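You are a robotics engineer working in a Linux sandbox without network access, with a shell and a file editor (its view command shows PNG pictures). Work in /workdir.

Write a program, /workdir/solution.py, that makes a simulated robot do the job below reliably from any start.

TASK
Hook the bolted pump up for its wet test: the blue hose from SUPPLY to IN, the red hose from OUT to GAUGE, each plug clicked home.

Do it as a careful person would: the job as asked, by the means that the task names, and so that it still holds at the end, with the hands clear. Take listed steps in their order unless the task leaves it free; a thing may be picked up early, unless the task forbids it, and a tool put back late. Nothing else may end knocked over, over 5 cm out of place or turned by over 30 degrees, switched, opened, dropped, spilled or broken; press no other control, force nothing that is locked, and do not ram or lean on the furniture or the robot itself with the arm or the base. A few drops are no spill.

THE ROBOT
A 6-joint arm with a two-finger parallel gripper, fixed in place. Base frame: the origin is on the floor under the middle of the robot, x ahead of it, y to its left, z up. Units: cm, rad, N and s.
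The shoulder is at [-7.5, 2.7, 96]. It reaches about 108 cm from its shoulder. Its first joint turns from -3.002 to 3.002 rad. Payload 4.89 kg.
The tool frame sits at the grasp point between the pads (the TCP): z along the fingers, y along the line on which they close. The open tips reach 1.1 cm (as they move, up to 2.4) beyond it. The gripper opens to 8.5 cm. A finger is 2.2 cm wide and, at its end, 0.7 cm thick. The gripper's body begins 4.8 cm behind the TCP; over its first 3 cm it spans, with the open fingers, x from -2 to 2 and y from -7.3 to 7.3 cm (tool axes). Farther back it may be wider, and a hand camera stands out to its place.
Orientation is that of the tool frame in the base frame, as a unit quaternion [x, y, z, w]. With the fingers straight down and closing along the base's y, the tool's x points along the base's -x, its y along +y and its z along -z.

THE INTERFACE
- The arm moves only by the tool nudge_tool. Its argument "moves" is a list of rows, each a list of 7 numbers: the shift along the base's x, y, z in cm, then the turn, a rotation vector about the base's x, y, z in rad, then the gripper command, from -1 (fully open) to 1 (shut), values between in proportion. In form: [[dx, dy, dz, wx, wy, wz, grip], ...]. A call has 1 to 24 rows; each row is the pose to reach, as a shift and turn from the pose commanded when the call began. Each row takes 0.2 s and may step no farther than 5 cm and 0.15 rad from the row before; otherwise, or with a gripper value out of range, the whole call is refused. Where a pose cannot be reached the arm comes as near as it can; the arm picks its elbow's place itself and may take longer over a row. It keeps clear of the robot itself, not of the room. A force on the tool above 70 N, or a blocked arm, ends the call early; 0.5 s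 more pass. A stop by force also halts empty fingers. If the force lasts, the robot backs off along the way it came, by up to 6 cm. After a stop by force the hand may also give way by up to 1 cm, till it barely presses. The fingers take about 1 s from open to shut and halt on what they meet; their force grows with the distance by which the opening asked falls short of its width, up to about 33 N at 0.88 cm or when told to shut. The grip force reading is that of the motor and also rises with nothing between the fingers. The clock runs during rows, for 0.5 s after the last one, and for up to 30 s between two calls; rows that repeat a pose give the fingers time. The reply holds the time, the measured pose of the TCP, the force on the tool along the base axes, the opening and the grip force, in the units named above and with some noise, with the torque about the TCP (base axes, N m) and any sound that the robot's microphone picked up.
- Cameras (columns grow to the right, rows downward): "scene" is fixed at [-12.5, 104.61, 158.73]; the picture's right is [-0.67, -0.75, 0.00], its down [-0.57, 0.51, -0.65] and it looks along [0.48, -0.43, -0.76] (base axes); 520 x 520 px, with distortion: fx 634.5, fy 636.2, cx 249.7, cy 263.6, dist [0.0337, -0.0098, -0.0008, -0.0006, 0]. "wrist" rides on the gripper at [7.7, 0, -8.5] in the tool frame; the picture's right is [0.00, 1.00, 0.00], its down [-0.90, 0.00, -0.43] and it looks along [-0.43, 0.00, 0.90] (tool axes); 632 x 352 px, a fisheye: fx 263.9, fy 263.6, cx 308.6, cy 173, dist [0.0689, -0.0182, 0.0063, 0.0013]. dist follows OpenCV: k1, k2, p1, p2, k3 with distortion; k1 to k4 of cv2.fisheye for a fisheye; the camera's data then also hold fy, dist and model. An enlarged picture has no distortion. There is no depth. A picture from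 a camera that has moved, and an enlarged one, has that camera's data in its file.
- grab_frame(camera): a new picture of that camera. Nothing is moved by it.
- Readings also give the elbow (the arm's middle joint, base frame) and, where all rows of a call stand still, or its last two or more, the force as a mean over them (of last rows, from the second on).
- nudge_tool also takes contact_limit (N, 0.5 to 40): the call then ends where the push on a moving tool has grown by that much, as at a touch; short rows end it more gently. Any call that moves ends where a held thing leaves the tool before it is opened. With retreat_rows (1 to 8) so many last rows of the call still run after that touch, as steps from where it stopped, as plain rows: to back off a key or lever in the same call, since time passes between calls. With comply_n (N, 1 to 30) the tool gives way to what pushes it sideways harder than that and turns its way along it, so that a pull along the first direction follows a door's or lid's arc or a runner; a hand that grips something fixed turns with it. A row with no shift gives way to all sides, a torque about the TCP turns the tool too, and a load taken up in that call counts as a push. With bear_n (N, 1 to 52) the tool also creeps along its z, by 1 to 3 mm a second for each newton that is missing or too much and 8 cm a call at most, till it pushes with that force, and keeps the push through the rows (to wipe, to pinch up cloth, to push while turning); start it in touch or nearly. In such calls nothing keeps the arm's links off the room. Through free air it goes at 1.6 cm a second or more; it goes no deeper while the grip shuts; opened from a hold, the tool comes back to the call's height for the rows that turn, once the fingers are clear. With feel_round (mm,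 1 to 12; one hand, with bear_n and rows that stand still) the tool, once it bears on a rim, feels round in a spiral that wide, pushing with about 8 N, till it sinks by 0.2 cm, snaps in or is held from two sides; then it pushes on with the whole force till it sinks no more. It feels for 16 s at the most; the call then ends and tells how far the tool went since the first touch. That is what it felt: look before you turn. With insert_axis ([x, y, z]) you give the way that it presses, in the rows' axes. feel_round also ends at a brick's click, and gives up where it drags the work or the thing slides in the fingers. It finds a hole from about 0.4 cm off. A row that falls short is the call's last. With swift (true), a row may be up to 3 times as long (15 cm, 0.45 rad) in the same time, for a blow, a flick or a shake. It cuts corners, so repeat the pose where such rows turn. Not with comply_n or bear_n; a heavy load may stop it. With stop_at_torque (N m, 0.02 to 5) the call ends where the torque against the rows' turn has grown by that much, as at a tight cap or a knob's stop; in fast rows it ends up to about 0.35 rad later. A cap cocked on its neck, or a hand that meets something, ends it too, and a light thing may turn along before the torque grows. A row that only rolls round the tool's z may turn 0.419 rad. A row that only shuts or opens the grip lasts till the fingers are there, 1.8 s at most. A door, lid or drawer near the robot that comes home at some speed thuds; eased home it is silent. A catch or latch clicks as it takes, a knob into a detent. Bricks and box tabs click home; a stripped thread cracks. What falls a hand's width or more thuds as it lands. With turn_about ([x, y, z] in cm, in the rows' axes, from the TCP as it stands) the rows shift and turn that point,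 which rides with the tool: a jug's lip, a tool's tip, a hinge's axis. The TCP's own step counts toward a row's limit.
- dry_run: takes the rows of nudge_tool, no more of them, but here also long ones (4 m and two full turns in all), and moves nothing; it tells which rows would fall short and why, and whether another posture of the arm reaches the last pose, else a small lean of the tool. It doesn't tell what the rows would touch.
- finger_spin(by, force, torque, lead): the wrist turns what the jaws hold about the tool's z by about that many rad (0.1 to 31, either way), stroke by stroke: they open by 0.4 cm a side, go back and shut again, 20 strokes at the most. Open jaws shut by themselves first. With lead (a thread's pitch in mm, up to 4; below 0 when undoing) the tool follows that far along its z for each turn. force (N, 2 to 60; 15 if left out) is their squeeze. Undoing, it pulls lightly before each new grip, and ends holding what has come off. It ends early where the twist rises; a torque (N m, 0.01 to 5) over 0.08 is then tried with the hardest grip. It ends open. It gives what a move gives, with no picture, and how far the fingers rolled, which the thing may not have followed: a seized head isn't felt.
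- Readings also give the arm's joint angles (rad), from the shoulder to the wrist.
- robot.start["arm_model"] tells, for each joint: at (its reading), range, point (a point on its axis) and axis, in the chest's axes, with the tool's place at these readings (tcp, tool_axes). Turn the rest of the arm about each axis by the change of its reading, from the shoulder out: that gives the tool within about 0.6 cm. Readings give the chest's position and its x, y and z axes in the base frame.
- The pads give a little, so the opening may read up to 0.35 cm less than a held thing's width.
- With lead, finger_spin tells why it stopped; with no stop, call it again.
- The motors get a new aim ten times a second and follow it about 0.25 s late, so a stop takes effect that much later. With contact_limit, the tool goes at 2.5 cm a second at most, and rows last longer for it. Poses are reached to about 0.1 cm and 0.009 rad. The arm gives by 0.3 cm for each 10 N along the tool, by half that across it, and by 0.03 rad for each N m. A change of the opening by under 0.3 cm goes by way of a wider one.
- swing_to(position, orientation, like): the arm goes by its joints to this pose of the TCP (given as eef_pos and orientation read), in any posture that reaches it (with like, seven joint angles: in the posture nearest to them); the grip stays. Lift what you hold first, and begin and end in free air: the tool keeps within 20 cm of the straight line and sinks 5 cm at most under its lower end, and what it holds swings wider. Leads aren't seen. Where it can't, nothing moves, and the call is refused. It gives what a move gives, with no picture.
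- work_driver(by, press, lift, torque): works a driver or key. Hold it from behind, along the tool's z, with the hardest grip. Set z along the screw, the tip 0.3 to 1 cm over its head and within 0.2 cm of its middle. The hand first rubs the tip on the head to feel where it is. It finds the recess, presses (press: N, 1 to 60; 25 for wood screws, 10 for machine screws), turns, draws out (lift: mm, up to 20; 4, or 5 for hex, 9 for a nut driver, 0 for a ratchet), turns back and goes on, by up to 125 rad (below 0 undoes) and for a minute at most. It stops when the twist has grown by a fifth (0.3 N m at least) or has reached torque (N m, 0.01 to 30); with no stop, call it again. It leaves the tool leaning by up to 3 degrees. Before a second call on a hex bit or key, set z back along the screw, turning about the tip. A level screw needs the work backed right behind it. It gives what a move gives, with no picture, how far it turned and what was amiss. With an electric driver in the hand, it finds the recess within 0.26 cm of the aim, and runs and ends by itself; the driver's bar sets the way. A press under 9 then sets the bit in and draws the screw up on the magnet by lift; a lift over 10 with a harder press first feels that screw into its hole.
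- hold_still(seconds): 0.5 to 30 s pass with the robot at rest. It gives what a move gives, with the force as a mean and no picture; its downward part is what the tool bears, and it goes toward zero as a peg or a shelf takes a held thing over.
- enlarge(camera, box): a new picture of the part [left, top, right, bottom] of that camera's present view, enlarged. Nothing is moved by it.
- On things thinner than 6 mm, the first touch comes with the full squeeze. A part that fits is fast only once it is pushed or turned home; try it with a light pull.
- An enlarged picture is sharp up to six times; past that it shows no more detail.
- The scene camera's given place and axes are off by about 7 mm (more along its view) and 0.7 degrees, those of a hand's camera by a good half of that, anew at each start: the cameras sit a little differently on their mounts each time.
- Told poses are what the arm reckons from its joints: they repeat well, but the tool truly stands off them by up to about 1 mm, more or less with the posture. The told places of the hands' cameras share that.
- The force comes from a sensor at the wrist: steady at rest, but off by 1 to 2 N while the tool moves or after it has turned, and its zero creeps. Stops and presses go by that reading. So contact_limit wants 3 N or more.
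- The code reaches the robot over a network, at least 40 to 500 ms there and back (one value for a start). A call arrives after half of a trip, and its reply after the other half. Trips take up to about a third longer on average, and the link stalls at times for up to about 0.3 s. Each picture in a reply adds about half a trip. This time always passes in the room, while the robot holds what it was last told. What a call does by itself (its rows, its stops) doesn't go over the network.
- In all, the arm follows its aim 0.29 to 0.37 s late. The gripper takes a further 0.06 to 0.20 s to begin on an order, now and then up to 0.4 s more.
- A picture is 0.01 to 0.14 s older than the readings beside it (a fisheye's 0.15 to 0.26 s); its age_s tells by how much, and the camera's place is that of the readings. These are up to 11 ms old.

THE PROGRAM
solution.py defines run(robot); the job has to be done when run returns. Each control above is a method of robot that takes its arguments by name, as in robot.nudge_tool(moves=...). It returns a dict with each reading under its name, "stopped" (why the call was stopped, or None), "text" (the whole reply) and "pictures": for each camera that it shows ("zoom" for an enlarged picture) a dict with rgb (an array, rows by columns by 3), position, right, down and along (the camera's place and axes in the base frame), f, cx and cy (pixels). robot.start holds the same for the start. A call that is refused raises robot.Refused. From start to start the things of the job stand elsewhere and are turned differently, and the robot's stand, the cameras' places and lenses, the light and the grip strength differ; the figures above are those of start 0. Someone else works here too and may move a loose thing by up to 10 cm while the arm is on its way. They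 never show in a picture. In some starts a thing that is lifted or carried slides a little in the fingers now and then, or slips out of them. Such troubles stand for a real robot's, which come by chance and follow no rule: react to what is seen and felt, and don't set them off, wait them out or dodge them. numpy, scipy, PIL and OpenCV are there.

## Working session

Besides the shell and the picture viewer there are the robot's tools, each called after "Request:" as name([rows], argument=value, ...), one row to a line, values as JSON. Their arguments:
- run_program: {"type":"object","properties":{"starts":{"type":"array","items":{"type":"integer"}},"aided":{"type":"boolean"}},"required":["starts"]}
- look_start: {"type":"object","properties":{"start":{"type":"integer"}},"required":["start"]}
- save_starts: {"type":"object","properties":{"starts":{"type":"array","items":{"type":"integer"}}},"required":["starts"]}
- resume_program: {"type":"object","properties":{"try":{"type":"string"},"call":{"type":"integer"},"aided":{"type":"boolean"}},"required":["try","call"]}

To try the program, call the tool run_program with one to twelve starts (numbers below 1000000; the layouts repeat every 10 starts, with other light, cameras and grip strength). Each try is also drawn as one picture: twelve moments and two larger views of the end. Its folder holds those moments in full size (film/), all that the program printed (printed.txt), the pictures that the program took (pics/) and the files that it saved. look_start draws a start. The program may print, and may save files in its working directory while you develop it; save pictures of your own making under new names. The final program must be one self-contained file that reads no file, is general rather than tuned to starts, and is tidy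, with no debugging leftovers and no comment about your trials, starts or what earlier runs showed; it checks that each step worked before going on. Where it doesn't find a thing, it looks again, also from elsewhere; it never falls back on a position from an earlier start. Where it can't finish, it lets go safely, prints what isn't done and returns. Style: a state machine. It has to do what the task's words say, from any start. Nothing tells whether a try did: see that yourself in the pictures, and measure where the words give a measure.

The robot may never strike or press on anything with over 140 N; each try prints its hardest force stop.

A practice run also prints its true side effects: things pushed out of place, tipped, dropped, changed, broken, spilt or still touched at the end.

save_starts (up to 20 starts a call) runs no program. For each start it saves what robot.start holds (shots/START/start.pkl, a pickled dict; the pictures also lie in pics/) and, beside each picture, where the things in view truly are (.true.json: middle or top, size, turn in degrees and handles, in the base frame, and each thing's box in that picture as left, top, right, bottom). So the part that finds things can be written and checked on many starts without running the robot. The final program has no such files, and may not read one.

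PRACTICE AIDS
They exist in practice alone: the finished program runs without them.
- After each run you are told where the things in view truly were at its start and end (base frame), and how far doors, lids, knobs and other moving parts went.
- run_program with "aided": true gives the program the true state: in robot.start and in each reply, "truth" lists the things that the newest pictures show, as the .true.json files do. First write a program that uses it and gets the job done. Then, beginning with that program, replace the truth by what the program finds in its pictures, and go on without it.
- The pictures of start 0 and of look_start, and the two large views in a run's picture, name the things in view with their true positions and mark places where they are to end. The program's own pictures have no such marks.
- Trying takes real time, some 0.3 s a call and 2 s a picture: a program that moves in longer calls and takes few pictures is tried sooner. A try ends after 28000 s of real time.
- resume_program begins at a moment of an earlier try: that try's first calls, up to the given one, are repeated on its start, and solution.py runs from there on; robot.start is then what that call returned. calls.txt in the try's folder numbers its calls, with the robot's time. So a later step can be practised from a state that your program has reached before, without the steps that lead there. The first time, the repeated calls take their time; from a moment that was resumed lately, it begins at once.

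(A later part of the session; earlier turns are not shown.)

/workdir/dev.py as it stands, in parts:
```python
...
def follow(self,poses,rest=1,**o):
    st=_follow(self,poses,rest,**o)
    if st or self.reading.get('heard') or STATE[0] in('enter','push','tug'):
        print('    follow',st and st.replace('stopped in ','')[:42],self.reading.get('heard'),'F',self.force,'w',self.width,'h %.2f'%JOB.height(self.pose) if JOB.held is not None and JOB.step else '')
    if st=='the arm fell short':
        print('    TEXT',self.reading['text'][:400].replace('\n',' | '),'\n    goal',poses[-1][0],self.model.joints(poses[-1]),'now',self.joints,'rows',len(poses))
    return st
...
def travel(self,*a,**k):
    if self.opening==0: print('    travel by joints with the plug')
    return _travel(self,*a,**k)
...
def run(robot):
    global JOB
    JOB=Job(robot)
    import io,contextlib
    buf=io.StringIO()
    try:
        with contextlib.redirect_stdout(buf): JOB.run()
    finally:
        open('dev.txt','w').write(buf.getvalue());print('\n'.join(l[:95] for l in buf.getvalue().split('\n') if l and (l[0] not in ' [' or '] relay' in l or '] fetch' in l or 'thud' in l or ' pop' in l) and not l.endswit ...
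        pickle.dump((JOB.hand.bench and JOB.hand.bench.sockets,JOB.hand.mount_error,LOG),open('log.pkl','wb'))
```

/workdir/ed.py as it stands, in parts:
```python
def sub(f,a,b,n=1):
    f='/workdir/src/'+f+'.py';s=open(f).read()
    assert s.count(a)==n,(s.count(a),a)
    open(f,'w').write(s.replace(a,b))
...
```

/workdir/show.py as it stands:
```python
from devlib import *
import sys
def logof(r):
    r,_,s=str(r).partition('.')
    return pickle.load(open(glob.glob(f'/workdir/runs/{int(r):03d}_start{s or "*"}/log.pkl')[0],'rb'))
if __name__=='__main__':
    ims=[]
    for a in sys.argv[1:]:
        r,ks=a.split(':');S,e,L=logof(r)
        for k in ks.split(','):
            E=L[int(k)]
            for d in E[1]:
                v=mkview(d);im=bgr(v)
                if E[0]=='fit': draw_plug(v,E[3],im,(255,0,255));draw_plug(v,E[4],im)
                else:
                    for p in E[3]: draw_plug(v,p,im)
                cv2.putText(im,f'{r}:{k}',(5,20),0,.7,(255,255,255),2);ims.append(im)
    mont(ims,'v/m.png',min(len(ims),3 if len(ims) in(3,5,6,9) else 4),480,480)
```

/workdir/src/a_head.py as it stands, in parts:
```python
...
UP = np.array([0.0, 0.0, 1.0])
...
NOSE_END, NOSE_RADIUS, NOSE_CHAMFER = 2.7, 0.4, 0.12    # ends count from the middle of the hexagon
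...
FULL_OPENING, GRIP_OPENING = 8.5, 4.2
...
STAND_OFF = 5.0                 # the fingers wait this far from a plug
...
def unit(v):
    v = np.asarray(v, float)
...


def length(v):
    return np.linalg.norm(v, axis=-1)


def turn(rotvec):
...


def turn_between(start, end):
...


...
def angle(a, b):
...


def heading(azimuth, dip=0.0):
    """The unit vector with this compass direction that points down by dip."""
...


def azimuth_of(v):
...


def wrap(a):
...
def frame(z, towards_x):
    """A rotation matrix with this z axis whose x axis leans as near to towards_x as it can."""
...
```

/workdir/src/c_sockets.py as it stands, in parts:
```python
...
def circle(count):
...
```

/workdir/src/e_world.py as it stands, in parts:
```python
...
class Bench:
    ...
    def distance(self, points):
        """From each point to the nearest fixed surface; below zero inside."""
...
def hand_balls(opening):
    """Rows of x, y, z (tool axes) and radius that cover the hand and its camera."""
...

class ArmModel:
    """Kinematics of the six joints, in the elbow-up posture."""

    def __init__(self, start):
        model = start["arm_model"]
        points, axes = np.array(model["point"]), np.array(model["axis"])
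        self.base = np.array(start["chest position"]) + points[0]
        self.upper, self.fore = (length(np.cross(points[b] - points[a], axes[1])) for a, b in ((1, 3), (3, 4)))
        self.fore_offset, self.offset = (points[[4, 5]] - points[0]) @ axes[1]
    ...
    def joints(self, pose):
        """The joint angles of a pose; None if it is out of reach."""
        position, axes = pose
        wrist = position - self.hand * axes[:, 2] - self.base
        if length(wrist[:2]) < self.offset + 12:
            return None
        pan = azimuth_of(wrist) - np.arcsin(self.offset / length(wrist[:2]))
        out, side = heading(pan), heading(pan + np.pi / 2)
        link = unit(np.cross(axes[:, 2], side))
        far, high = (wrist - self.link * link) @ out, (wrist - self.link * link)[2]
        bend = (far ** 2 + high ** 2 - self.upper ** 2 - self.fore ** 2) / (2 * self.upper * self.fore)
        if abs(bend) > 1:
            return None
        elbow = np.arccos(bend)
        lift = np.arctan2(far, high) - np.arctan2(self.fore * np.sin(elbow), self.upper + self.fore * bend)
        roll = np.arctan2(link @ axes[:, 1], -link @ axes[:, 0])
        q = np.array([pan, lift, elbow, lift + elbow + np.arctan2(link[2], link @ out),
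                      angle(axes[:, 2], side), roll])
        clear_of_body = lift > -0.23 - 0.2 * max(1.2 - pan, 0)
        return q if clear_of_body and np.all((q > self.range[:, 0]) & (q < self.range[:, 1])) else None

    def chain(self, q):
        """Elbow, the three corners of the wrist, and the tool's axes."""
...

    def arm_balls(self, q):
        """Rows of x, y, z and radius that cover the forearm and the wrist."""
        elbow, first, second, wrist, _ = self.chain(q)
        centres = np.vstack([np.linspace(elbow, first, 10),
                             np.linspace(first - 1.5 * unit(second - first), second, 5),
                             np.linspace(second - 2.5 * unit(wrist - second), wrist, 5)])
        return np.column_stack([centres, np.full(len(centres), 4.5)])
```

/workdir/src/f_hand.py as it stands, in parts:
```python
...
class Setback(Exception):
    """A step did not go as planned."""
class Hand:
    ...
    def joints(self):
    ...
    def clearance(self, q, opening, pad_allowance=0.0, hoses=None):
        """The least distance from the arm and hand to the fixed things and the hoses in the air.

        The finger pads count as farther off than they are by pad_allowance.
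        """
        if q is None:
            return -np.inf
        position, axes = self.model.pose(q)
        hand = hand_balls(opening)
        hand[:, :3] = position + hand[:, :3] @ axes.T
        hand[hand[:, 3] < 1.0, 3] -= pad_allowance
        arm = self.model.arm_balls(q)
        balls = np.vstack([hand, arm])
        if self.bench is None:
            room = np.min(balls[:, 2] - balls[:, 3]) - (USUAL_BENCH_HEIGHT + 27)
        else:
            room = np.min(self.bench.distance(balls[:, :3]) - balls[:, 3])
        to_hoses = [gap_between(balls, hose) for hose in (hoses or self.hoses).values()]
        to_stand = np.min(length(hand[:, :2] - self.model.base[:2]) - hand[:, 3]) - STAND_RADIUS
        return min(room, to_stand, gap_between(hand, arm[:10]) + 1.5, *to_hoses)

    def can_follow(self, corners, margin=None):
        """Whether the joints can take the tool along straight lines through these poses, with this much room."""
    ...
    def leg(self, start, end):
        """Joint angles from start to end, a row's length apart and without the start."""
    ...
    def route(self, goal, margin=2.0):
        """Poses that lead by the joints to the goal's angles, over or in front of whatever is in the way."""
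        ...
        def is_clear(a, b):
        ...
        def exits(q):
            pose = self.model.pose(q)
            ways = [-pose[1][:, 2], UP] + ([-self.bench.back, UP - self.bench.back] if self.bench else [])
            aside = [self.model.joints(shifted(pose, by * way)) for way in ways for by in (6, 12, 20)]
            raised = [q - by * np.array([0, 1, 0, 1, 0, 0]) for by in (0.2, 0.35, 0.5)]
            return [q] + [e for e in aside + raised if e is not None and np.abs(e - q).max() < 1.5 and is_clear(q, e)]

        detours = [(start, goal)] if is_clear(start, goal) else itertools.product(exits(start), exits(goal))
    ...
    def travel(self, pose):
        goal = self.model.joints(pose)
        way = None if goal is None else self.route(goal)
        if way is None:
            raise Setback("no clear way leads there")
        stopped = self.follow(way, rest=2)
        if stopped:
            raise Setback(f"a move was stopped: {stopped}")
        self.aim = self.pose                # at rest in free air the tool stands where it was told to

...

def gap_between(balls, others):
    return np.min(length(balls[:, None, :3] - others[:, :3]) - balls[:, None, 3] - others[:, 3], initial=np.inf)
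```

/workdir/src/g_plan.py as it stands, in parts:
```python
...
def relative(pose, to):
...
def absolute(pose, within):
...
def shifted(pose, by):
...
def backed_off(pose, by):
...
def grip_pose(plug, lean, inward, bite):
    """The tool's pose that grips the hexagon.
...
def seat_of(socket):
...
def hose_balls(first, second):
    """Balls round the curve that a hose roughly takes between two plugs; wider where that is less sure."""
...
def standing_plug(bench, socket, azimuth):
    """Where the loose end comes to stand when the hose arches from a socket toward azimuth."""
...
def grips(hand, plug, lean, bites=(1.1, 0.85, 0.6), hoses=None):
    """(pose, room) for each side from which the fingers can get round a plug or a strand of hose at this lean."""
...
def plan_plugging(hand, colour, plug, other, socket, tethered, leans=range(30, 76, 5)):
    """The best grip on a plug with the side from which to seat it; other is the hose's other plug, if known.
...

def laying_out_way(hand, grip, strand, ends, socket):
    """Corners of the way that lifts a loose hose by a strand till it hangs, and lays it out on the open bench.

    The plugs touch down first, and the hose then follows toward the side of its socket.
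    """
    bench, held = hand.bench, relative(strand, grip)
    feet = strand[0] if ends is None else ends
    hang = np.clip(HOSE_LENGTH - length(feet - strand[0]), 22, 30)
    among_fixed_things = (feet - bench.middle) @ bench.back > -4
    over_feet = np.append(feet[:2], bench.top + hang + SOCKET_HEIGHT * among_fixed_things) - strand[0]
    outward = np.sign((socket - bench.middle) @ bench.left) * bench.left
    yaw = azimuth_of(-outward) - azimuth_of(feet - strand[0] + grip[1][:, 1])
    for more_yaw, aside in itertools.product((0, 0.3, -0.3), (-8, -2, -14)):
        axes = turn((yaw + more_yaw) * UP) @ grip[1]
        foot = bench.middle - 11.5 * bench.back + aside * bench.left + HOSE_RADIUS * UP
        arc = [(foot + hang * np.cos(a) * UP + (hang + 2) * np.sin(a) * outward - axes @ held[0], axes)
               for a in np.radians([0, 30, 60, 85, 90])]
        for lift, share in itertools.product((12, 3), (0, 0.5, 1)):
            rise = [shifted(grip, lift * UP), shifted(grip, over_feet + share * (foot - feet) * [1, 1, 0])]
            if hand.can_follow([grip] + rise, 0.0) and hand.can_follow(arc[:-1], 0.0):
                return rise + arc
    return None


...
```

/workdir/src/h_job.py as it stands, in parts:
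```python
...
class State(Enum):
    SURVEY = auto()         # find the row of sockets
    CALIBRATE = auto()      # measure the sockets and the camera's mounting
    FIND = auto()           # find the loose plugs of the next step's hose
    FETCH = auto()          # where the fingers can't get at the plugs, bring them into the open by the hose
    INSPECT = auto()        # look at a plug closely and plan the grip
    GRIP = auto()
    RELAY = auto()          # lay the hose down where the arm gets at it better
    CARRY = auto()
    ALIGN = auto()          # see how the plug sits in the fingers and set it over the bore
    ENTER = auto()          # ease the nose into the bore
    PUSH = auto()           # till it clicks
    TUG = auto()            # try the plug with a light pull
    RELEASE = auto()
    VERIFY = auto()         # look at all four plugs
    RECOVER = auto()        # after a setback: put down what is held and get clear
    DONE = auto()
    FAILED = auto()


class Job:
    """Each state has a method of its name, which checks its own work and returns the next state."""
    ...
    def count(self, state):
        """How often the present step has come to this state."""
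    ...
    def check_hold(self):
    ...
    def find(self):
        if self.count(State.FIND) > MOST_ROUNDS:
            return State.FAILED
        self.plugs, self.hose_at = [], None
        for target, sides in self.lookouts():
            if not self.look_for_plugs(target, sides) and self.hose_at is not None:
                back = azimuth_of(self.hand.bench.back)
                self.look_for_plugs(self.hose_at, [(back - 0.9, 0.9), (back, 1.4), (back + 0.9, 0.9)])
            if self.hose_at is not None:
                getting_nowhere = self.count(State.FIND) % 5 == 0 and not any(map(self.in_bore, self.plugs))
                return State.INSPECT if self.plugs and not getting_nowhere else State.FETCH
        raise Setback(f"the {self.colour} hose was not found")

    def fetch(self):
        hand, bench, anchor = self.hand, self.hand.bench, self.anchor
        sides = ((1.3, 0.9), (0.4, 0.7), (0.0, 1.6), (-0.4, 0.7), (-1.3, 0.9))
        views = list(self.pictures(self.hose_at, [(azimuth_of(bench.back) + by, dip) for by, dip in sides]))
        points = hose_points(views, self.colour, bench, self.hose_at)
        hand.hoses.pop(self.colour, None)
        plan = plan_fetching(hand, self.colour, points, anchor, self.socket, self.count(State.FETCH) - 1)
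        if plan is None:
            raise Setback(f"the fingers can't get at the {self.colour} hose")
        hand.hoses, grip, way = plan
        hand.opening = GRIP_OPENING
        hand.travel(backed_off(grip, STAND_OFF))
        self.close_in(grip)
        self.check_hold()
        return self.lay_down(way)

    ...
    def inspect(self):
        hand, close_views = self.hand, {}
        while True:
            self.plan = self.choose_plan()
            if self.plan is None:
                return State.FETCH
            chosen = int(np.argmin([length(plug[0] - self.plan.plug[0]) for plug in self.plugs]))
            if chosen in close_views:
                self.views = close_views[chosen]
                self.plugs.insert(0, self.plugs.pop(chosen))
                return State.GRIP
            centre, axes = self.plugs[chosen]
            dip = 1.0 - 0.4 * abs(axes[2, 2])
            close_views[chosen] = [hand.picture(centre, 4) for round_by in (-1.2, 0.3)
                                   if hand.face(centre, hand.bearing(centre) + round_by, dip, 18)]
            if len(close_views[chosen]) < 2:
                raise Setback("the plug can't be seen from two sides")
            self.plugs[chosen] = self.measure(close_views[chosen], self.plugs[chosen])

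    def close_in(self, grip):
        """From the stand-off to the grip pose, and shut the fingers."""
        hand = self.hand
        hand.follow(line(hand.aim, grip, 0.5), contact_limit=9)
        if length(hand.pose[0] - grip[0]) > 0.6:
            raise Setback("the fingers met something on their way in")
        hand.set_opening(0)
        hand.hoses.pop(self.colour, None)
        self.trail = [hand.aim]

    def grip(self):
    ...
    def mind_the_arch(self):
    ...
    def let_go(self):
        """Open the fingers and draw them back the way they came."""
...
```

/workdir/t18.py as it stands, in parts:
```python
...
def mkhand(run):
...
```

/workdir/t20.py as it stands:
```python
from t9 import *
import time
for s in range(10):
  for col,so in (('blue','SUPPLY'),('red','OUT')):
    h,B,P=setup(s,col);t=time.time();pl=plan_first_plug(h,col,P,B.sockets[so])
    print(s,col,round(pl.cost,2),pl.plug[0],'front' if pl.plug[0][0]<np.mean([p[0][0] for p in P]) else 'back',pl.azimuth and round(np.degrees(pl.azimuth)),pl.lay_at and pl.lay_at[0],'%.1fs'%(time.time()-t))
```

```bash
cd /workdir && cat > t23.py <<'E'
from t18 import *
h,L=mkhand('34.10');b=h.bench
k=15;plug=L[k][4];pose=L[k][5]
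anchor=seat_of(b.sockets['SUPPLY']);h.hoses['blue']=hose_balls(anchor,plug)[:-2];h.opening=4.2
q0=h.model.joints(pose);h.reading=dict(h.reading);h.reading['joint angles']=np.insert(q0,2,0);h.reading['gripper_width']=4.2
p=plan_plugging(h,'blue',plug,anchor,b.sockets['IN'],True)
so=backed_off(p.grip,5);g=h.model.joints(so);print(q0,h.clearance(q0,4.2),g,h.clearance(g,4.2))
print(np.array([h.clearance(q,4.2) for q in h.leg(q0,g)]))
for q in (q0,g):
  pose=h.model.pose(q)
  for way in [-pose[1][:, 2], UP,-b.back,UP-b.back]:
    for by in (6,12,20):
        e=h.model.joints(shifted(pose,by*way));print(way,by,e,None if e is None else min(h.clearance(x,4.2) for x in h.leg(q,e)))
  for by in (.2,.35,.5):
    e=q-by*np.array([0,1,0,1,0,0]);print(e,min(h.clearance(x,4.2) for x in h.leg(q,e)))
print(h.route(g))
E
python t23.py
```

```text
[ 0.51  0.28  2.66  3.56  1.3  -1.33] 3.022715396424702 [0.54 0.7  2.7  4.22 1.46 0.32] 2.722649059586634
[2.5  2.07 1.78 1.57 1.44 1.27 1.15 0.99 0.97 1.17 1.47 1.83 2.25 2.72]
[-0.36 -0.51  0.78] 6 [ 0.44 -0.05  2.73  3.29  1.26 -1.39] 3.8811618619727692
[-0.36 -0.51  0.78] 12 None None
[-0.36 -0.51  0.78] 20 None None
[0. 0. 1.] 6 [ 0.51  0.    2.62  3.24  1.3  -1.33] 3.0105205048652754
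[0. 0. 1.] 12 [ 0.51 -0.21  2.54  2.96  1.3  -1.33] 2.6515837542570484
[0. 0. 1.] 20 None None
[-1.  0. -0.] 6 None None
[-1.  0. -0.] 12 None None
[-1.  0. -0.] 20 None None
[-1.  0.  1.] 6 [ 0.64 -0.07  2.69  3.27  1.37 -1.23] 5.0306050181709665
[-1.  0.  1.] 12 None None
[-1.  0.  1.] 20 None None
[ 0.51  0.08  2.66  3.36  1.3  -1.33] 3.426230941683427
[ 0.51 -0.07  2.66  3.21  1.3  -1.33] 3.8707315803308227
[ 0.51 -0.22  2.66  3.06  1.3  -1.33] 3.8198580034677754
[-0.57 -0.47  0.68] 6 None None
[-0.57 -0.47  0.68] 12 None None
[-0.57 -0.47  0.68] 20 None None
[0. 0. 1.] 6 [0.54 0.37 2.72 3.91 1.46 0.32] 1.844482836599095
[0. 0. 1.] 12 [0.54 0.04 2.69 3.56 1.46 0.32] 0.9116734649283342
[0. 0. 1.] 20 [ 0.54 -0.27  2.58  3.13  1.46  0.32] -0.0030896820616062026
[-1.  0. -0.] 6 None None
[-1.  0. -0.] 12 None None
[-1.  0. -0.] 20 None None
[-1.  0.  1.] 6 None None
[-1.  0.  1.] 12 None None
[-1.  0.  1.] 20 None None
[0.54 0.5  2.7  4.02 1.46 0.32] 1.33768094587015
[0.54 0.35 2.7  3.87 1.46 0.32] 1.1229377759358175
[0.54 0.2  2.7  3.72 1.46 0.32] 1.0679552314159537
None
```

```bash
cd /workdir && cat ed.py && python - <<'E'
from ed import *
sub('src/f_hand.py','''        position, axes = self.model.pose(q)
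        hand = hand_balls(opening)
        hand[:, :3] = position + hand[:, :3] @ axes.T
        hand[hand[:, 3] < 1.0, 3] -= pad_allowance
        arm = self.model.arm_balls(q)
        balls = np.vstack([hand, arm])
''','''        forearm, wrist, hand = self.model.balls(q, opening)
        hand[hand[:, 3] < 1.0, 3] -= pad_allowance
        balls = np.vstack([forearm, wrist, hand])
''')
sub('src/f_hand.py','gap_between(hand, arm[:10]) + 1.5','gap_between(hand, forearm)')
sub('src/f_hand.py','''            aside = [self.model.joints(shifted(pose, by * way)) for way in ways for by in (6, 12, 20)]
            raised = [q - by * np.array([0, 1, 0, 1, 0, 0]) for by in (0.2, 0.35, 0.5)]
            return [q] + [e for e in aside + raised if e is not None and np.abs(e - q).max() < 1.5 and is_clear(q, e)]
''','''            aside = [shifted(pose, by * way) for way in ways for by in (6, 12, 20)]
            raised = [self.model.pose(q - by * np.array([0, 1, 0, 1, 0, 0])) for by in (0.2, 0.35, 0.5)]
            ends = map(self.model.joints, aside + raised)
            return [q] + [end for end in ends if end is not None and np.abs(end - q).max() < 1.5 and is_clear(q, end)]
''')
sub('src/f_hand.py','way = None if goal is None else self.route(goal)\n','way = None if goal is None else self.route(goal) or self.route(goal, margin=0.7)\n')
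sub('src/f_hand.py','''def gap_between(balls, others):
    return np.min(length(balls[:, None, :3] - others[:, :3]) - balls[:, None, 3] - others[:, 3], initial=np.inf)


''','')
sub('src/e_world.py','''class ArmModel:''','''def gap_between(balls, others):
    return np.min(length(balls[:, None, :3] - others[:, :3]) - balls[:, None, 3] - others[:, 3], initial=np.inf)


class ArmModel:''')
sub('src/e_world.py','''        clear_of_body = lift > -0.23 - 0.2 * max(1.2 - pan, 0)
        return q if clear_of_body and np.all((q > self.range[:, 0]) & (q < self.range[:, 1])) else None
''','''        in_range = np.all((q > self.range[:, 0]) & (q < self.range[:, 1]))
        clear_of_body = lift > -0.23 - 0.2 * max(1.2 - pan, 0)
        return q if in_range and clear_of_body and (q[4] < 1.9 or self.clear_of_forearm(q)) else None

    def clear_of_forearm(self, q):
        forearm, _, hand = self.balls(q, GRIP_OPENING)
        return gap_between(hand, forearm) > 1.0
''')
s=open('src/e_world.py').read()
i=s.index('    def arm_balls')
s=s[:i]+'''    def balls(self, q, opening):
        """For the forearm, the wrist and the hand: rows of x, y, z and radius that cover it."""
        elbow, first, second, third, axes = self.chain(q)
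        wrist = np.vstack([np.linspace(first - 1.5 * unit(second - first), second, 5),
                           np.linspace(second - 2.5 * unit(third - second), third, 5)])
        hand = hand_balls(opening)
        hand[:, :3] = third + self.hand * axes[:, 2] + hand[:, :3] @ axes.T
        return np.insert(np.linspace(elbow, first, 10), 3, 6.2, axis=1), np.insert(wrist, 3, 4.5, axis=1), hand


'''
open('src/e_world.py','w').write(s)
E
tail -5 src/f_hand.py | cat -A | tail -4; python t20.py; python t18.py | cut -c1-230 | head -16
```

```text
def sub(f,a,b,n=1):
    f='/workdir/src/'+f+'.py';s=open(f).read()
    assert s.count(a)==n,(s.count(a),a)
    open(f,'w').write(s.replace(a,b))
def between(f,a,b,new):
    f='/workdir/src/'+f+'.py';s=open(f).read()
    assert s.count(a)==1,(s.count(a),a)
    i=s.index(a);j=s.index(b,i)
    open(f,'w').write(s[:i]+new+s[j:])
def gap_between(balls, others):$
    return np.min(length(balls[:, None, :3] - others[:, :3]) - balls[:, None, 3] - others[:, 3], initial=np.inf)$
$
$
0 blue 0.09 [22.99 57.6  74.8 ] front 60 None 1.7s
0 red 1.2 [23.36 77.2  74.8 ] front None [22.99 63.28 76.71] 2.5s
1 blue 0.23 [27.42 40.64 74.8 ] front 60 None 1.1s
1 red 0.4 [30.02 65.88 74.8 ] back 40 None 2.1s
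2 blue 0.09 [30.77 47.31 74.8 ] front 60 None 1.7s
2 red 1.09 [28.97 80.99 74.8 ] front None [28.24 61.07 76.71] 1.8s
3 blue 0.09 [23.1  56.52 74.8 ] front 60 None 1.9s
3 red 1.15 [29.96 69.29 74.8 ] back 40 None 0.9s
4 blue 0.09 [26.9 43.4 74.8] front 60 None 1.4s
4 red 1.1 [31.52 66.4  74.8 ] back 40 None 1.3s
5 blue 0.09 [28.5  60.42 74.8 ] front 60 None 3.0s
5 red 1.2 [26.28 77.7  74.8 ] front None [27.99 63.78 76.71] 2.3s
6 blue 0.09 [31.52 57.7  74.8 ] front 60 None 1.9s
6 red 0.96 [36.52 79.28 74.8 ] front None [33.24 59.37 76.71] 2.3s
7 blue 0.09 [36.33 37.2  74.8 ] front 60 None 1.4s
7 red 0.96 [34.12 78.88 74.8 ] front None [33.24 58.97 76.71] 2.7s
8 blue 0.09 [41.42 38.6  74.8 ] front 60 None 1.2s
8 red 0.88 [41.   71.58 74.8 ] front None [38.45 57.66 76.71] 3.5s
9 blue 0.09 [26.9 46.2 74.8] front 60 None 2.0s
9 red 1.07 [27.58 73.   74.8 ] front None [27.99 65.08 76.71] 3.3s
[ 3.66  5.36 -9.12] [ 0.16 -0.39 -0.91]
15 az-42 p12 c0.1/0.2 r0.4 h-5.0 | az-36 p14 c0.2/0.2 r0.3 h-4.3 | az-57 p39 c-0.4/0.2 r-0.3 h-2.6 | az-98 p31 c-0.4/0.1 r0.1 h-3.2 | az-105 p19 c-0.0/0.1 r-0.0 h-2.3
20 az-105 p34 c-0.3/0.1 r0.3 h-2.5 | az-109 p31 c-0.3/0.2 r-0.3 h-2.6
25 az-106 p40 c-0.1/0.0 r-0.7 h-2.8 | az-111 p37 c-0.2/0.2 r0.4 h-2.8 | az-116 p34 c-0.3/0.2 r-0.2 h-2.8
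30 az-111 p44 c-0.1/0.4 r-1.9 h-2.2 | az-117 p41 c-0.1/0.3 r0.3 h-2.2 | az-123 p38 c-0.3/0.2 r-0.1 h-2.0
40 az-125 p49 c-0.0/0.4 r-0.4 h-0.3 | az-132 p46 c-0.3/0.1 r-0.0 h-0.1
50 az-140 p54 c-0.4/0.0 r-0.0 h-0.0
60 
70 
80 
-40 az-125 p49 c-0.0/0.4 r-0.4 h-3.1 | az-132 p46 c-0.3/0.1 r-0.0 h-2.9
-50 az-140 p54 c-0.4/0.0 r-0.0 h-1.2
-60 
-70 
-80 
[-1.23  7.43 -9.43] [ 0.45 -0.09 -0.89]Traceback (most recent call last):
  File "<stdin>", line 2, in <module>
  File "/workdir/ed.py", line 2, in sub
    f='/workdir/src/'+f+'.py';s=open(f).read()
                                ~~~~^^^
FileNotFoundError: [Errno 2] No such file or directory: '/workdir/src/src/f_hand.py.py'
```

```bash
cd /workdir && python - <<'E'
from ed import *
sub('f_hand','''        position, axes = self.model.pose(q)
        hand = hand_balls(opening)
        hand[:, :3] = position + hand[:, :3] @ axes.T
        hand[hand[:, 3] < 1.0, 3] -= pad_allowance
        arm = self.model.arm_balls(q)
        balls = np.vstack([hand, arm])
''','''        forearm, wrist, hand = self.model.balls(q, opening)
        hand[hand[:, 3] < 1.0, 3] -= pad_allowance
        balls = np.vstack([forearm, wrist, hand])
''')
sub('f_hand','gap_between(hand, arm[:10]) + 1.5','gap_between(hand, forearm)')
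sub('f_hand','''            aside = [self.model.joints(shifted(pose, by * way)) for way in ways for by in (6, 12, 20)]
            raised = [q - by * np.array([0, 1, 0, 1, 0, 0]) for by in (0.2, 0.35, 0.5)]
            return [q] + [e for e in aside + raised if e is not None and np.abs(e - q).max() < 1.5 and is_clear(q, e)]
''','''            aside = [shifted(pose, by * way) for way in ways for by in (6, 12, 20)]
            raised = [self.model.pose(q - by * np.array([0, 1, 0, 1, 0, 0])) for by in (0.2, 0.35, 0.5)]
            ends = map(self.model.joints, aside + raised)
            return [q] + [end for end in ends if end is not None and np.abs(end - q).max() < 1.5 and is_clear(q, end)]
''')
sub('f_hand','way = None if goal is None else self.route(goal)\n','way = None if goal is None else self.route(goal) or self.route(goal, margin=0.7)\n')
sub('f_hand','''def gap_between(balls, others):
    return np.min(length(balls[:, None, :3] - others[:, :3]) - balls[:, None, 3] - others[:, 3], initial=np.inf)


''','')
sub('e_world','''class ArmModel:''','''def gap_between(balls, others):
    return np.min(length(balls[:, None, :3] - others[:, :3]) - balls[:, None, 3] - others[:, 3], initial=np.inf)


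class ArmModel:''')
sub('e_world','''        clear_of_body = lift > -0.23 - 0.2 * max(1.2 - pan, 0)
        return q if clear_of_body and np.all((q > self.range[:, 0]) & (q < self.range[:, 1])) else None
''','''        in_range = np.all((q > self.range[:, 0]) & (q < self.range[:, 1]))
        clear_of_body = lift > -0.23 - 0.2 * max(1.2 - pan, 0)
        return q if in_range and clear_of_body and (q[4] < 1.9 or self.clear_of_forearm(q)) else None

    def clear_of_forearm(self, q):
        forearm, _, hand = self.balls(q, GRIP_OPENING)
        return gap_between(hand, forearm) > 1.0
''')
s=open('src/e_world.py').read()
i=s.index('    def arm_balls')
s=s[:i]+'''    def balls(self, q, opening):
        """For the forearm, the wrist and the hand: rows of x, y, z and radius that cover it."""
        elbow, first, second, third, axes = self.chain(q)
        wrist = np.vstack([np.linspace(first - 1.5 * unit(second - first), second, 5),
                           np.linspace(second - 2.5 * unit(third - second), third, 5)])
        hand = hand_balls(opening)
        hand[:, :3] = third + self.hand * axes[:, 2] + hand[:, :3] @ axes.T
        return np.insert(np.linspace(elbow, first, 10), 3, 6.2, axis=1), np.insert(wrist, 3, 4.5, axis=1), hand


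'''
open('src/e_world.py','w').write(s)
E
cat > t24.py <<'E'
from t18 import *
h,L=mkhand('34.11');b=h.bench;anchor=seat_of(b.sockets['SUPPLY'])
for dx in (2,0.5,-1,-2.5,-4):
  out=[]
  for dy in (4,5.5,7,8.5,10,12):
    w=unit([dx,dy,0]);plug=(np.array([anchor[0][0]+dx,anchor[0][1]+dy,b.top+2.6]),frame(-UP-0.36*w,w))
    if b.distance(plug[0][None])[0]<1: out.append('   x    ');continue
    h.hoses['blue']=hose_balls(anchor,plug)[:-2]
    p=plan_plugging(h,'blue',plug,anchor,b.sockets['IN'],True,range(30,76,10))
    out.append('   -    ' if p is None else '%.1f/%4.0f'%(p.cost,np.degrees(azimuth_of(p.grip[1][:,2]))))
  print(dx,'\t',' '.join(out))
E
python t24.py & python t20.py; wait
```

```text
2 	    x        -        -        -     2.5/  -1 0.8/  35
0.5 	    x        -     2.3/ -22 1.6/ -12 0.6/  -2 0.4/  18
-1 	    x        -     0.9/  -9 0.5/ -11 0.0/  -3 0.0/  -4
-2.5 	    x        -     0.5/   2 0.3/   8 0.0/   5 0.0/   3
-4 	 0.4/  28 0.4/  28 0.1/  21 0.0/  17 0.0/  13 0.0/  10
0 blue 0.09 [22.99 57.6  74.8 ] front 60 None 2.1s
0 red 1.36 [23.36 77.2  74.8 ] front None [22.99 63.28 76.71] 7.2s
1 blue 0.23 [27.42 40.64 74.8 ] front 60 None 1.2s
1 red 0.4 [30.02 65.88 74.8 ] back 40 None 2.1s
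2 blue 0.09 [30.77 47.31 74.8 ] front 60 None 1.6s
2 red 1.2 [28.97 80.99 74.8 ] front None [28.24 61.07 76.71] 2.0s
3 blue 0.09 [23.1  56.52 74.8 ] front 60 None 2.1s
3 red 1.24 [29.96 69.29 74.8 ] back 40 None 1.9s
4 blue 0.09 [26.9 43.4 74.8] front 60 None 1.3s
4 red 1.1 [31.52 66.4  74.8 ] back 40 None 1.3s
5 blue 0.09 [28.5  60.42 74.8 ] front 60 None 3.1s
5 red 1.2 [26.28 77.7  74.8 ] front None [27.99 63.78 76.71] 2.4s
6 blue 0.09 [31.52 57.7  74.8 ] front 60 None 1.9s
6 red 1.06 [36.52 79.28 74.8 ] front None [33.24 59.37 76.71] 2.3s
7 blue 0.09 [36.33 37.2  74.8 ] front 60 None 1.3s
7 red 1.07 [34.12 78.88 74.8 ] front None [33.24 58.97 76.71] 2.3s
8 blue 0.09 [41.42 38.6  74.8 ] front 60 None 1.5s
8 red 1.2 [41.   71.58 74.8 ] front None [38.45 57.66 76.71] 3.3s
9 blue 0.09 [26.9 46.2 74.8] front 60 None 1.9s
9 red 1.07 [27.58 73.   74.8 ] front None [27.99 65.08 76.71] 3.3s
```

```bash
cd /workdir && grep -n "\] " runs/034_start11/dev.txt | sed -n 10,22p; grep -n " 1[56][0-9]\.[0-9] s" runs/034_start11/calls.txt; cat film2.py; cat > park.py <<'E'
import inspect as _i
PARK=[(2,11)]
def parking_way(hand, grip, strand, end, anchor):
    bench = hand.bench
    if end is None or length((end - strand[0])[:2]) > 8:
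        end = np.append(strand[0][:2], bench.top + NOSE_END)
    a,l=PARK[(JOB.count(State.FETCH)-1)%len(PARK)]
    goal = np.append((anchor[0] - a * bench.back + l * bench.left)[:2], bench.top + NOSE_END - 0.5)
    about_anchor = wrap(azimuth_of(goal - anchor[0]) - azimuth_of(end - anchor[0]))
    lift = max(anchor[0][2] + 1 - end[2], 2) * UP
    for share in (0.5, 0.25, 0):
        swung = turn(share * about_anchor * UP)
        parked = goal + swung @ (grip[0] - end), swung @ grip[1]
        way = [shifted(grip, lift), shifted(parked, lift + (end - goal)[2] * UP), shifted(parked, 2 * UP)]
        if hand.can_follow([grip] + way, 0.0):
            return way + [parked]
    return None
def _g(self):
    print('GRIPPABLE',self.plugs[0][0]-self.anchor[0],self.plugs[0][1][:,2],self.plan.cost);return State.DONE
Job.grip=_g
_fe=Job.fetch
def _f(self):
    print('STUCK',[(p[0]-self.anchor[0],p[1][:,2]) for p in self.plugs]);return _fe(self)
Job.fetch=_f
MOST_ROUNDS=4
E
python mkres.py 34.11 SUPPLY park.py
```

```text
10:    fit#2 [27.37 40.61 74.72] [-0.59  0.81  0.01] d [-0.02  0.    0.04] shares [0.94 0.98 1.  ]
11:    held [-0.14 -0.    2.4 ] [0.77 0.   0.64] w 1.81
12:[ 83.4] carry ('blue', 'SUPPLY')
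13:DROP SUPPLY carry [-14.   3.   1.] -0.0
15:[ 90.8] recover ('blue', 'SUPPLY')
16:[ 94.7] find ('blue', 'SUPPLY')
17:    find#3 2 [27.01 41.9  74.67][-0.45  0.89 -0.03] [33.75 45.16 74.72][-0.47  0.88 -0.02]
18:[104.0] inspect ('blue', 'SUPPLY')
19:    fit#4 [26.98 42.01 74.75] [-0.45  0.89 -0.  ] d [-0.03  0.1   0.08] shares [0.86 1.  ]
20:    plan cost 0.11 lean 50 tool [-0.28  0.57 -0.77] az 60 1.0 None cpu 3.4
21:[112.8] grip ('blue', 'SUPPLY')
22:    fit#5 [26.97 42.01 74.75] [-0.46  0.89 -0.  ] d [-0.01  0.01 -0.  ] shares [0.85 0.98 0.96]
23:    held [-0.06  0.    2.33] [ 0.77 -0.    0.64] w 1.81
73:73 151.1 s nudge_tool
74:74 153.7 s nudge_tool
75:75 155.3 s nudge_tool
76:76 157.0 s nudge_tool
77:77 158.2 s nudge_tool
78:78 160.1 s nudge_tool
79:79 161.9 s nudge_tool
80:80 164.4 s nudge_tool
81:81 164.5 s enlarge
82:82 167.9 s nudge_tool
83:83 168.1 s enlarge
# ---- development: film the fetch from the scene camera
FR=[]
def snap(self):
    sc=View(self.robot.start['pictures']['scene']);c=sc.project(JOB.socket+[-6,0,2]);r=sc.f*30/sc.depth(JOB.socket)
    H,W=sc.rgb.shape[:2];r=min(r,H/2,W/2);c=np.clip(c,r,[W-r,H-r])
    FR.append(cv2.resize(np.asarray(self.robot.enlarge(camera='scene',box=[int(x) for x in (*(c-r),*(c+r))])['pictures']['zoom']['rgb'],np.uint8)[:,:,::-1],(400,400),interpolation=cv2.INTER_AREA))
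    F=FR+[FR[0]*0]*(-len(FR)%4)
    cv2.imwrite('carry.png',np.vstack([np.hstack(F[i:i+4]) for i in range(0,len(F),4)]))
_ch=Job.check_hold
def check_hold(self):
    if STATE[0]=='fetch' and len(FR)<12: snap(self.hand)
    _ch(self)
Job.check_hold=check_hold
_lg=Job.let_go
def let_go(self):
    _lg(self)
    if STATE[0]=='fetch' and len(FR)<12: snap(self.hand)
Job.let_go=let_go
_rel=Job.release
def release(self):
    _rel(self);return State.DONE
Job.release=release
MOST_ROUNDS=4
```

Request:
resume_program(try="034_start11", call=79, aided=true)

```text
start 11: the program ran to its end; ended at 396 s after 105 calls; force stops 0; side effects: wt blue hose is still touched; picture: runs/038_start11/film.png
truly, at the start (base frame, cm): blue test hose middle [34.0, 33.1, 74.5]; blue hose plug middle [27.3, 40.8, 74.8], turned 48.0 degrees; blue hose plug middle [33.8, 45.5, 74.8], turned 50.0 degrees; red test hose middle [22.1, 74.0, 74.5]; red hose plug middle [22.8, 62.5, 74.8], turned 34.0 degrees; red hose plug middle [30.1, 65.7, 74.8], turned 34.0 degrees; piston middle [37.0, 2.4, 74.8], turned -90.0 degrees; piston middle [37.0, -2.3, 74.8], turned -90.0 degrees
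truly, at the end (base frame, cm): blue test hose middle [39.9, 42.7, 93.5]; blue hose plug middle [41.0, 37.3, 85.9], turned 60.0 degrees; blue hose plug middle [37.0, 45.5, 80.4], turned 45.0 degrees; red test hose middle [22.1, 74.0, 74.5]; red hose plug middle [22.8, 62.5, 74.8], turned 34.0 degrees; red hose plug middle [30.1, 65.7, 74.8], turned 34.0 degrees; hook-up chart middle [74.7, 57.4, 87.3], turned -92.0 degrees
STUCK [(array([ 3.29,  6.83, -9.32]), array([ 0.05, -0.35, -0.94]))]
[169.5] fetch ('blue', 'IN')
STUCK [(array([ 2.73,  7.01, -9.36]), array([ 0.1 , -0.36, -0.93]))]
[225.1] fetch ('blue', 'IN')
STUCK [(array([ 2.35,  6.97, -9.34]), array([ 0.1 , -0.38, -0.92]))]
[291.0] fetch ('blue', 'IN')
STUCK [(array([ 3.16,  6.97, -9.35]), array([ 0.14, -0.35, -0.93]))]
[353.2] fetch ('blue', 'IN')
blue plug in IN: NOT DONE
red plug in OUT: NOT DONE
red plug in GAUGE: NOT DONE
```

```bash
cd /workdir && cat > t25.py <<'E'
from t18 import *
h,L=mkhand('34.11');b=h.bench;anchor=seat_of(b.sockets['SUPPLY'])
for d,ax in (([3.29,6.83,-9.32],[.05,-.35,-.94]),([3.66,5.36,-9.12],[.16,-.39,-.91]),([.3,5.5,-8.8],[.09,-.4,-.91]),([-1.23,7.43,-9.43],[.45,-.09,-.89])):
  plug=(anchor[0]+d,frame(ax,[1,0,0]));h.hoses['blue']=hose_balls(anchor,plug)[:-2];print(d)
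  R=[]
  for lean in (20,25,30,40,50,60,70):
    for skew in (0,.2,-.2,.4,-.4):
      for inward in circle(36) @ frame(plug[1][:, 2], heading(0.0, 1.56)).T:
        p2=(plug[0],turn(skew*inward)@plug[1])
        pose=grip_pose(p2,np.radians(lean),inward,.85);q=h.model.joints(pose)
        if q is None or pose[1][2,2]>-.15: continue
        c=min(h.clearance(q,o) for o in(4.2,1.8))
        if c<-.3: continue
        room=min(h.clearance(h.model.joints(p),4.2,3) for p in(pose,backed_off(pose,5)))
        R.append((round(room,2),round(c,2),lean,skew,round(np.degrees(azimuth_of(pose[1][:,2]))),round(np.degrees(angle(pose[1][:,2],-UP)))))
  for lean in (20,25,30,40,50,60,70): print('  ',[tuple(map(float,r)) for r in sorted([r for r in R if r[2]==lean])[::-1][:3]])
E
python t25.py
```

```text
[3.29, 6.83, -9.32]
   [(0.48, -0.1, 20.0, -0.4, -22.0, 35.0), (0.45, -0.11, 20.0, -0.4, -15.0, 32.0), (0.34, -0.13, 20.0, -0.4, -8.0, 29.0)]
   [(0.81, 0.26, 25.0, -0.4, -21.0, 39.0), (0.8, 0.26, 25.0, -0.4, -14.0, 36.0), (0.77, 0.25, 25.0, -0.4, -6.0, 33.0)]
   [(0.94, 0.61, 30.0, -0.4, -6.0, 37.0), (0.91, 0.53, 30.0, -0.4, 3.0, 34.0), (0.68, 0.61, 30.0, -0.4, -14.0, 40.0)]
   [(0.72, 0.45, 40.0, -0.4, -25.0, 54.0), (0.64, 0.57, 40.0, 0.4, -150.0, 50.0), (0.57, 0.57, 40.0, -0.2, -146.0, 47.0)]
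   [(1.13, 0.44, 50.0, 0.4, -152.0, 58.0), (0.79, 0.37, 50.0, -0.4, -23.0, 63.0), (0.45, 0.72, 50.0, 0.2, -149.0, 56.0)]
   [(-0.06, -0.06, 60.0, 0.2, -156.0, 64.0), (-inf, 0.08, 60.0, 0.4, -152.0, 68.0)]
   []
[3.66, 5.36, -9.12]
   [(0.53, -0.2, 20.0, -0.4, -19.0, 41.0), (0.49, -0.06, 20.0, -0.4, -13.0, 38.0), (0.41, -0.19, 20.0, -0.4, -25.0, 44.0)]
   [(0.45, -0.16, 25.0, -0.4, -11.0, 41.0), (0.09, 0.09, 25.0, -0.4, -4.0, 38.0), (0.03, -0.22, 25.0, -0.4, -17.0, 45.0)]
   [(0.01, 0.01, 30.0, -0.4, -37.0, 57.0), (0.01, -0.24, 30.0, -0.4, -4.0, 42.0), (-0.28, -0.28, 30.0, -0.4, -31.0, 55.0)]
   [(0.32, -0.21, 40.0, 0.4, -132.0, 52.0), (0.09, -0.06, 40.0, 0.4, -140.0, 48.0), (-0.31, -0.29, 40.0, 0.0, -125.0, 49.0)]
   [(0.27, -0.28, 50.0, 0.4, -143.0, 56.0)]
   [(-0.31, -0.17, 60.0, 0.4, -144.0, 66.0)]
   []
[0.3, 5.5, -8.8]
   [(0.5, -0.07, 20.0, -0.4, -9.0, 30.0), (0.47, -0.08, 20.0, -0.4, -3.0, 26.0), (0.3, -0.07, 20.0, -0.4, -16.0, 34.0)]
   [(0.48, -0.0, 25.0, -0.4, 9.0, 26.0), (0.24, 0.11, 25.0, -0.4, 1.0, 30.0), (0.08, 0.07, 25.0, -0.4, -7.0, 34.0)]
   [(0.42, -0.17, 30.0, 0.4, -41.0, 55.0), (0.14, -0.15, 30.0, -0.4, 20.0, 26.0), (-0.09, -0.25, 30.0, -0.4, 11.0, 30.0)]
   [(0.48, -0.22, 40.0, -0.2, -45.0, 60.0), (-0.05, -0.16, 40.0, 0.2, -134.0, 51.0), (-1.25, -0.13, 40.0, 0.2, -126.0, 54.0)]
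   [(0.24, -0.23, 50.0, 0.2, -142.0, 58.0)]
   []
   []
[-1.23, 7.43, -9.43]
   [(0.51, -0.21, 20.0, -0.4, 25.0, 48.0), (0.49, -0.08, 20.0, -0.4, 31.0, 45.0), (0.45, -0.1, 20.0, -0.4, 36.0, 42.0)]
   [(0.81, -0.22, 25.0, -0.4, 32.0, 49.0), (0.55, 0.24, 25.0, -0.4, 50.0, 38.0), (0.52, 0.13, 25.0, -0.4, 26.0, 52.0)]
   [(0.47, 0.23, 30.0, 0.2, 18.0, 54.0), (0.45, -0.18, 30.0, -0.4, 38.0, 50.0), (0.27, 0.06, 30.0, -0.4, 19.0, 59.0)]
   [(0.23, 0.23, 40.0, 0.4, -141.0, 23.0), (0.23, 0.23, 40.0, -0.2, -133.0, 20.0), (-0.19, -0.19, 40.0, 0.2, -138.0, 19.0)]
   [(0.52, 0.52, 50.0, 0.4, -145.0, 31.0), (-0.1, -0.1, 50.0, -0.2, -154.0, 27.0), (-0.16, -0.16, 50.0, 0.4, -160.0, 29.0)]
   [(0.31, 0.31, 60.0, 0.4, -145.0, 41.0), (0.22, 0.22, 60.0, 0.4, -158.0, 38.0), (0.16, 0.16, 60.0, 0.2, -152.0, 37.0)]
   [(0.66, 0.66, 70.0, 0.4, -155.0, 48.0), (0.06, 0.06, 70.0, 0.2, -159.0, 46.0), (-0.12, -0.12, 70.0, -0.2, -157.0, 47.0)]
```

```bash
cd /workdir && sed -n 24,48p runs/034_start11/dev.txt | cut -c1-150; cat > solution.py <<'E'
import numpy as np
def run(robot):
    p=np.array(robot.start['eef_pos']);print(p,robot.start['gripper_width'],robot.start['ft_torque'])
    for k in range(5):
        c=np.array([41.0,37.3,85.9])-p
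        r=robot.nudge_tool(moves=[[0,0,0,0,0,a,1] for a in (.025,.05,.05,.05)],turn_about=c.tolist())
        p=np.array(r['eef_pos']);print(r['force'],r['ft_torque'],r['gripper_width'],r['stopped'],r.get('heard'))
        if abs(r['ft_torque'][2])>.5: break
    robot.grab_frame(camera='wrist')
E
```

```text
[127.3] carry ('blue', 'SUPPLY')
[139.1] align ('blue', 'SUPPLY')
    held#6 [0.02 0.01 2.37] lean 50.9 share 0.83 w 1.81
    held#7 [ 0.03 -0.01  2.39] lean 51.0 share 0.83 w 1.81
[144.4] enter ('blue', 'SUPPLY')
    follow None None F [0.3 0.6 3.8] w 1.81 h 0.60
[151.1] push ('blue', 'SUPPLY')
    follow None snap F [-0.92  0.97 14.42] w 1.81 h -0.05
[153.7] tug ('blue', 'SUPPLY')
    follow None None F [0.68 0.82 1.32] w 1.81 h -0.05
    follow None None F [ 0.14  2.45 -7.2 ] w 1.81 h -0.04
    follow None None F [-1.5  2.  -0.4] w 1.81 h -0.04
[158.2] release ('blue', 'SUPPLY')
[161.9] find ('blue', 'IN')
    find#8 2 [40.89 37.15 86.06][-0.02 -0.02 -1.  ] [44.19 44.13 76.79][ 0.05 -0.34 -0.94]
[167.9] inspect ('blue', 'IN')
[167.9] fetch ('blue', 'IN')
    hose#9 5 686
    ends [44.22 44.13 76.48]
    fetch plan (array([43.2 , 45.23, 80.98]), array([ 0.47, -0.18, -0.87])) [[43.0, 45.0, 92.0], [33.0, 39.0, 92.0], [33.0, 39.0, 83.0], [33.0, 39.0, 
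    follow row 8: the force on the tool changed by as None F [-0.1 -0.4  0.7] w 0.63 
[213.6] find ('blue', 'IN')
    find#10 2 [40.88 37.26 86.12][ 0.    0.01 -1.  ]
    find#11 3 [40.89 37.24 86.12][ 0.  0. -1.] [41.34 42.81 77.12][ 0.09 -0.4  -0.91]
[225.1] inspect ('blue', 'IN')
```

Request:
resume_program(try="034_start11", call=77, aided=true)

```text
start 11: the program ran to its end; ended at 167 s after 6 calls; force stops 0; side effects: wt blue a is still touched; picture: runs/039_start11/film.png
truly, at the start (base frame, cm): blue test hose middle [34.0, 33.1, 74.5]; blue hose plug middle [27.3, 40.8, 74.8], turned 48.0 degrees; blue hose plug middle [33.8, 45.5, 74.8], turned 50.0 degrees; red test hose middle [22.1, 74.0, 74.5]; red hose plug middle [22.8, 62.5, 74.8], turned 34.0 degrees; red hose plug middle [30.1, 65.7, 74.8], turned 34.0 degrees; piston middle [37.0, 2.4, 74.8], turned -90.0 degrees; piston middle [37.0, -2.3, 74.8], turned -90.0 degrees
truly, at the end (base frame, cm): blue test hose middle [44.2, 43.5, 90.5]; blue hose plug middle [41.0, 37.3, 85.9], turned 74.0 degrees; blue hose plug middle [43.9, 44.2, 76.4], turned 26.0 degrees; red test hose middle [22.1, 74.0, 74.5]; red hose plug middle [22.8, 62.5, 74.8], turned 34.0 degrees; red hose plug middle [30.1, 65.7, 74.8], turned 34.0 degrees; piston middle [37.0, 2.4, 74.8], turned -90.0 degrees; piston middle [37.0, -2.3, 74.8], turned -90.0 degrees; hook-up chart middle [74.7, 57.4, 87.3], turned -92.0 degrees; wobble plate middle [28.0, -4.0, 74.6], turned -90.0 degrees
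[40.05 35.71 87.54] 1.81 [0.1, 0.08, 0.07]
[-1.6, 2.7, 0.3] [0.14, -0.04, -0.01] 1.81 None None
[-1.0, 4.1, -0.9] [0.08, 0.04, 0.0] 1.81 None None
[-0.9, 3.8, -0.3] [0.12, -0.03, -0.03] 1.81 None None
[-1.1, 4.2, -0.7] [0.08, -0.02, -0.07] 1.81 None None
[-0.4, 4.1, -0.6] [0.06, -0.03, -0.09] 1.81 None None
```

```bash
cd /workdir && cat > solution.py <<'E'
import numpy as np
def run(robot):
    p=np.array(robot.start['eef_pos']);print(p,robot.start['gripper_width'],robot.start['ft_torque'])
    def tr():
        print([ (t.get('middle'),t.get('turn',t.get('turned'))) for t in robot.grab_frame(camera='scene')['truth'] if 'blue' in str(t)])
    for k in range(6):
        c=np.array([41.0,37.3,85.9])-p
        r=robot.nudge_tool(moves=[[0,0,0,0,0,a,1] for a in (.05,.1,.1,.1)],turn_about=c.tolist(),contact_limit=10)
        p=np.array(r['eef_pos']);tz=r['ft_torque'][2]+np.cross(p-[41,37.3,85.9],r['force'])[2]/100;print(r['force'],round(tz,2),r['gripper_width'],r['stopped'],r.get('heard'))
        if abs(tz)>.5 or r['stopped']: break
    tr()
    robot.nudge_tool(moves=[[0,0,0,0,0,0,0]]*8)
    tr()
E
```

```text
(no output)
```

Request:
resume_program(try="034_start11", call=77, aided=true)

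```text
start 11: the program ran to its end; ended at 168 s after 7 calls; force stops 0; side effects: none; picture: runs/040_start11/film.png
truly, at the start (base frame, cm): blue test hose middle [34.0, 33.1, 74.5]; blue hose plug middle [27.3, 40.8, 74.8], turned 48.0 degrees; blue hose plug middle [33.8, 45.5, 74.8], turned 50.0 degrees; red test hose middle [22.1, 74.0, 74.5]; red hose plug middle [22.8, 62.5, 74.8], turned 34.0 degrees; red hose plug middle [30.1, 65.7, 74.8], turned 34.0 degrees; piston middle [37.0, 2.4, 74.8], turned -90.0 degrees; piston middle [37.0, -2.3, 74.8], turned -90.0 degrees
truly, at the end (base frame, cm): blue test hose middle [43.8, 43.6, 90.5]; blue hose plug middle [41.0, 37.2, 86.0], turned 80.0 degrees; blue hose plug middle [43.7, 44.2, 76.4], turned 33.0 degrees; red test hose middle [22.1, 74.0, 74.5]; red hose plug middle [22.8, 62.5, 74.8], turned 34.0 degrees; red hose plug middle [30.1, 65.7, 74.8], turned 34.0 degrees; piston middle [37.0, 2.4, 74.8], turned -90.0 degrees; piston middle [37.0, -2.3, 74.8], turned -90.0 degrees; hook-up chart middle [74.7, 57.4, 87.3], turned -92.0 degrees; wobble plate middle [28.0, -4.0, 74.6], turned -90.0 degrees
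[40.05 35.71 87.54] 1.81 [0.1, 0.08, 0.07]
[-0.7, 3.3, -0.4] -0.07 1.81 None None
[-1.8, 3.1, 0.1] -0.02 1.81 None None
[-2.4, 1.9, 0.0] -0.07 1.81 None None
[-1.3, -2.2, 2.1] 0.09 1.81 stopped in row 3: the force on the tool changed by as much as was asked; the commanded pose now lies on the row's line, as far along as the tool got None
[(None, None), (None, None), (None, None)]
[(None, None), (None, None), (None, None)]
```

```bash
cd /workdir && python - <<'E'
from ed import *
sub('g_plan','''def laying_out_way(''','''def plan_swivelling(hand, plug, by):
    """Poses, from the grip on, that turn a seated plug in its socket by as much of this angle as the hand can."""
    def has_room(pose):
        return all(hand.clearance(hand.model.joints(each), GRIP_OPENING, pad_allowance=3.0) > 1.2
                   for each in (pose, backed_off(pose, STAND_OFF)))

    turned = [(plug[0], turn(np.sign(by) * a * UP) @ plug[1]) for a in np.arange(0, abs(by), 0.08)]
    strokes = [list(itertools.takewhile(has_room, (absolute(relative(grip, plug), each) for each in turned)))
               for lean in np.radians([50, 40]) for grip, _ in grips(hand, plug, lean)]
    return max(strokes, key=len, default=[])


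def laying_out_way(''')
sub('h_job','''    FETCH = auto()          # where the fingers can't get at the plugs, bring them into the open by the hose
''','''    SWIVEL = auto()         # where the fingers can't get at a hose's second plug, swing it round by the first
    FETCH = auto()          # or bring the plugs into the open by the hose
''')
sub('h_job','''                return State.INSPECT if self.plugs and not getting_nowhere else State.FETCH
        raise Setback(f"the {self.colour} hose was not found")
''','''                return State.INSPECT if self.plugs and not getting_nowhere else self.way_out()
        raise Setback(f"the {self.colour} hose was not found")

    def way_out(self):
        """What to do about plugs that the fingers can't get at: the two remedies take turns."""
        return State.SWIVEL if self.anchor and self.count(State.SWIVEL) <= self.count(State.FETCH) else State.FETCH

    def swivel(self):
        hand, bench, anchor = self.hand, self.hand.bench, self.anchor
        azimuth = azimuth_of(self.hose_at - anchor[0])
        loose_end = self.plugs[0] if self.plugs else standing_plug(bench, anchor[0], azimuth)
        hand.hoses[self.colour] = hose_balls(anchor, loose_end)[2:]
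        stroke = plan_swivelling(hand, anchor, wrap(azimuth_of(bench.left - 2 * bench.back) - azimuth))
        if len(stroke) < 6:
            return State.FETCH
        self.stand_off(stroke[0])
        self.close_in(stroke[0])
        self.held = relative(anchor, hand.pose)
        self.check_hold()
        hand.follow(stroke[1:], contact_limit=12, stop_at_torque=0.5)
        azimuth += turn_between(stroke[0][1], hand.pose[1])[2]
        self.loose_ends[self.colour] = standing_plug(bench, anchor[0], azimuth)
        self.let_go()
        self.mind_the_arch()
        return State.FIND
''')
sub('h_job','''        hand.opening = GRIP_OPENING
        hand.travel(backed_off(grip, STAND_OFF))
''','''        self.stand_off(grip)
''')
sub('h_job','''        hand.opening = GRIP_OPENING
        hand.travel(backed_off(plan.grip, STAND_OFF))
''','''        self.stand_off(plan.grip)
''')
sub('h_job','''    def close_in(self, grip):''','''    def stand_off(self, grip):
        self.hand.opening = GRIP_OPENING
        self.hand.travel(backed_off(grip, STAND_OFF))

    def close_in(self, grip):''')
sub('h_job','''            if self.plan is None:
                return State.FETCH
''','''            if self.plan is None:
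                return self.way_out()
''')
E
sed -i "s/or '\] fetch' in l/or '] fetch' in l or '] swivel' in l/; s/in('enter','push','tug')/in('enter','push','tug','swivel')/" dev.py
cat > stop1.py <<'E'
_rel=Job.release
def release(self):
    _rel(self);return State.DONE
Job.release=release
MOST_ROUNDS=5
E
python mkres.py 34.11 SUPPLY stop1.py
```

```text
(no output)
```

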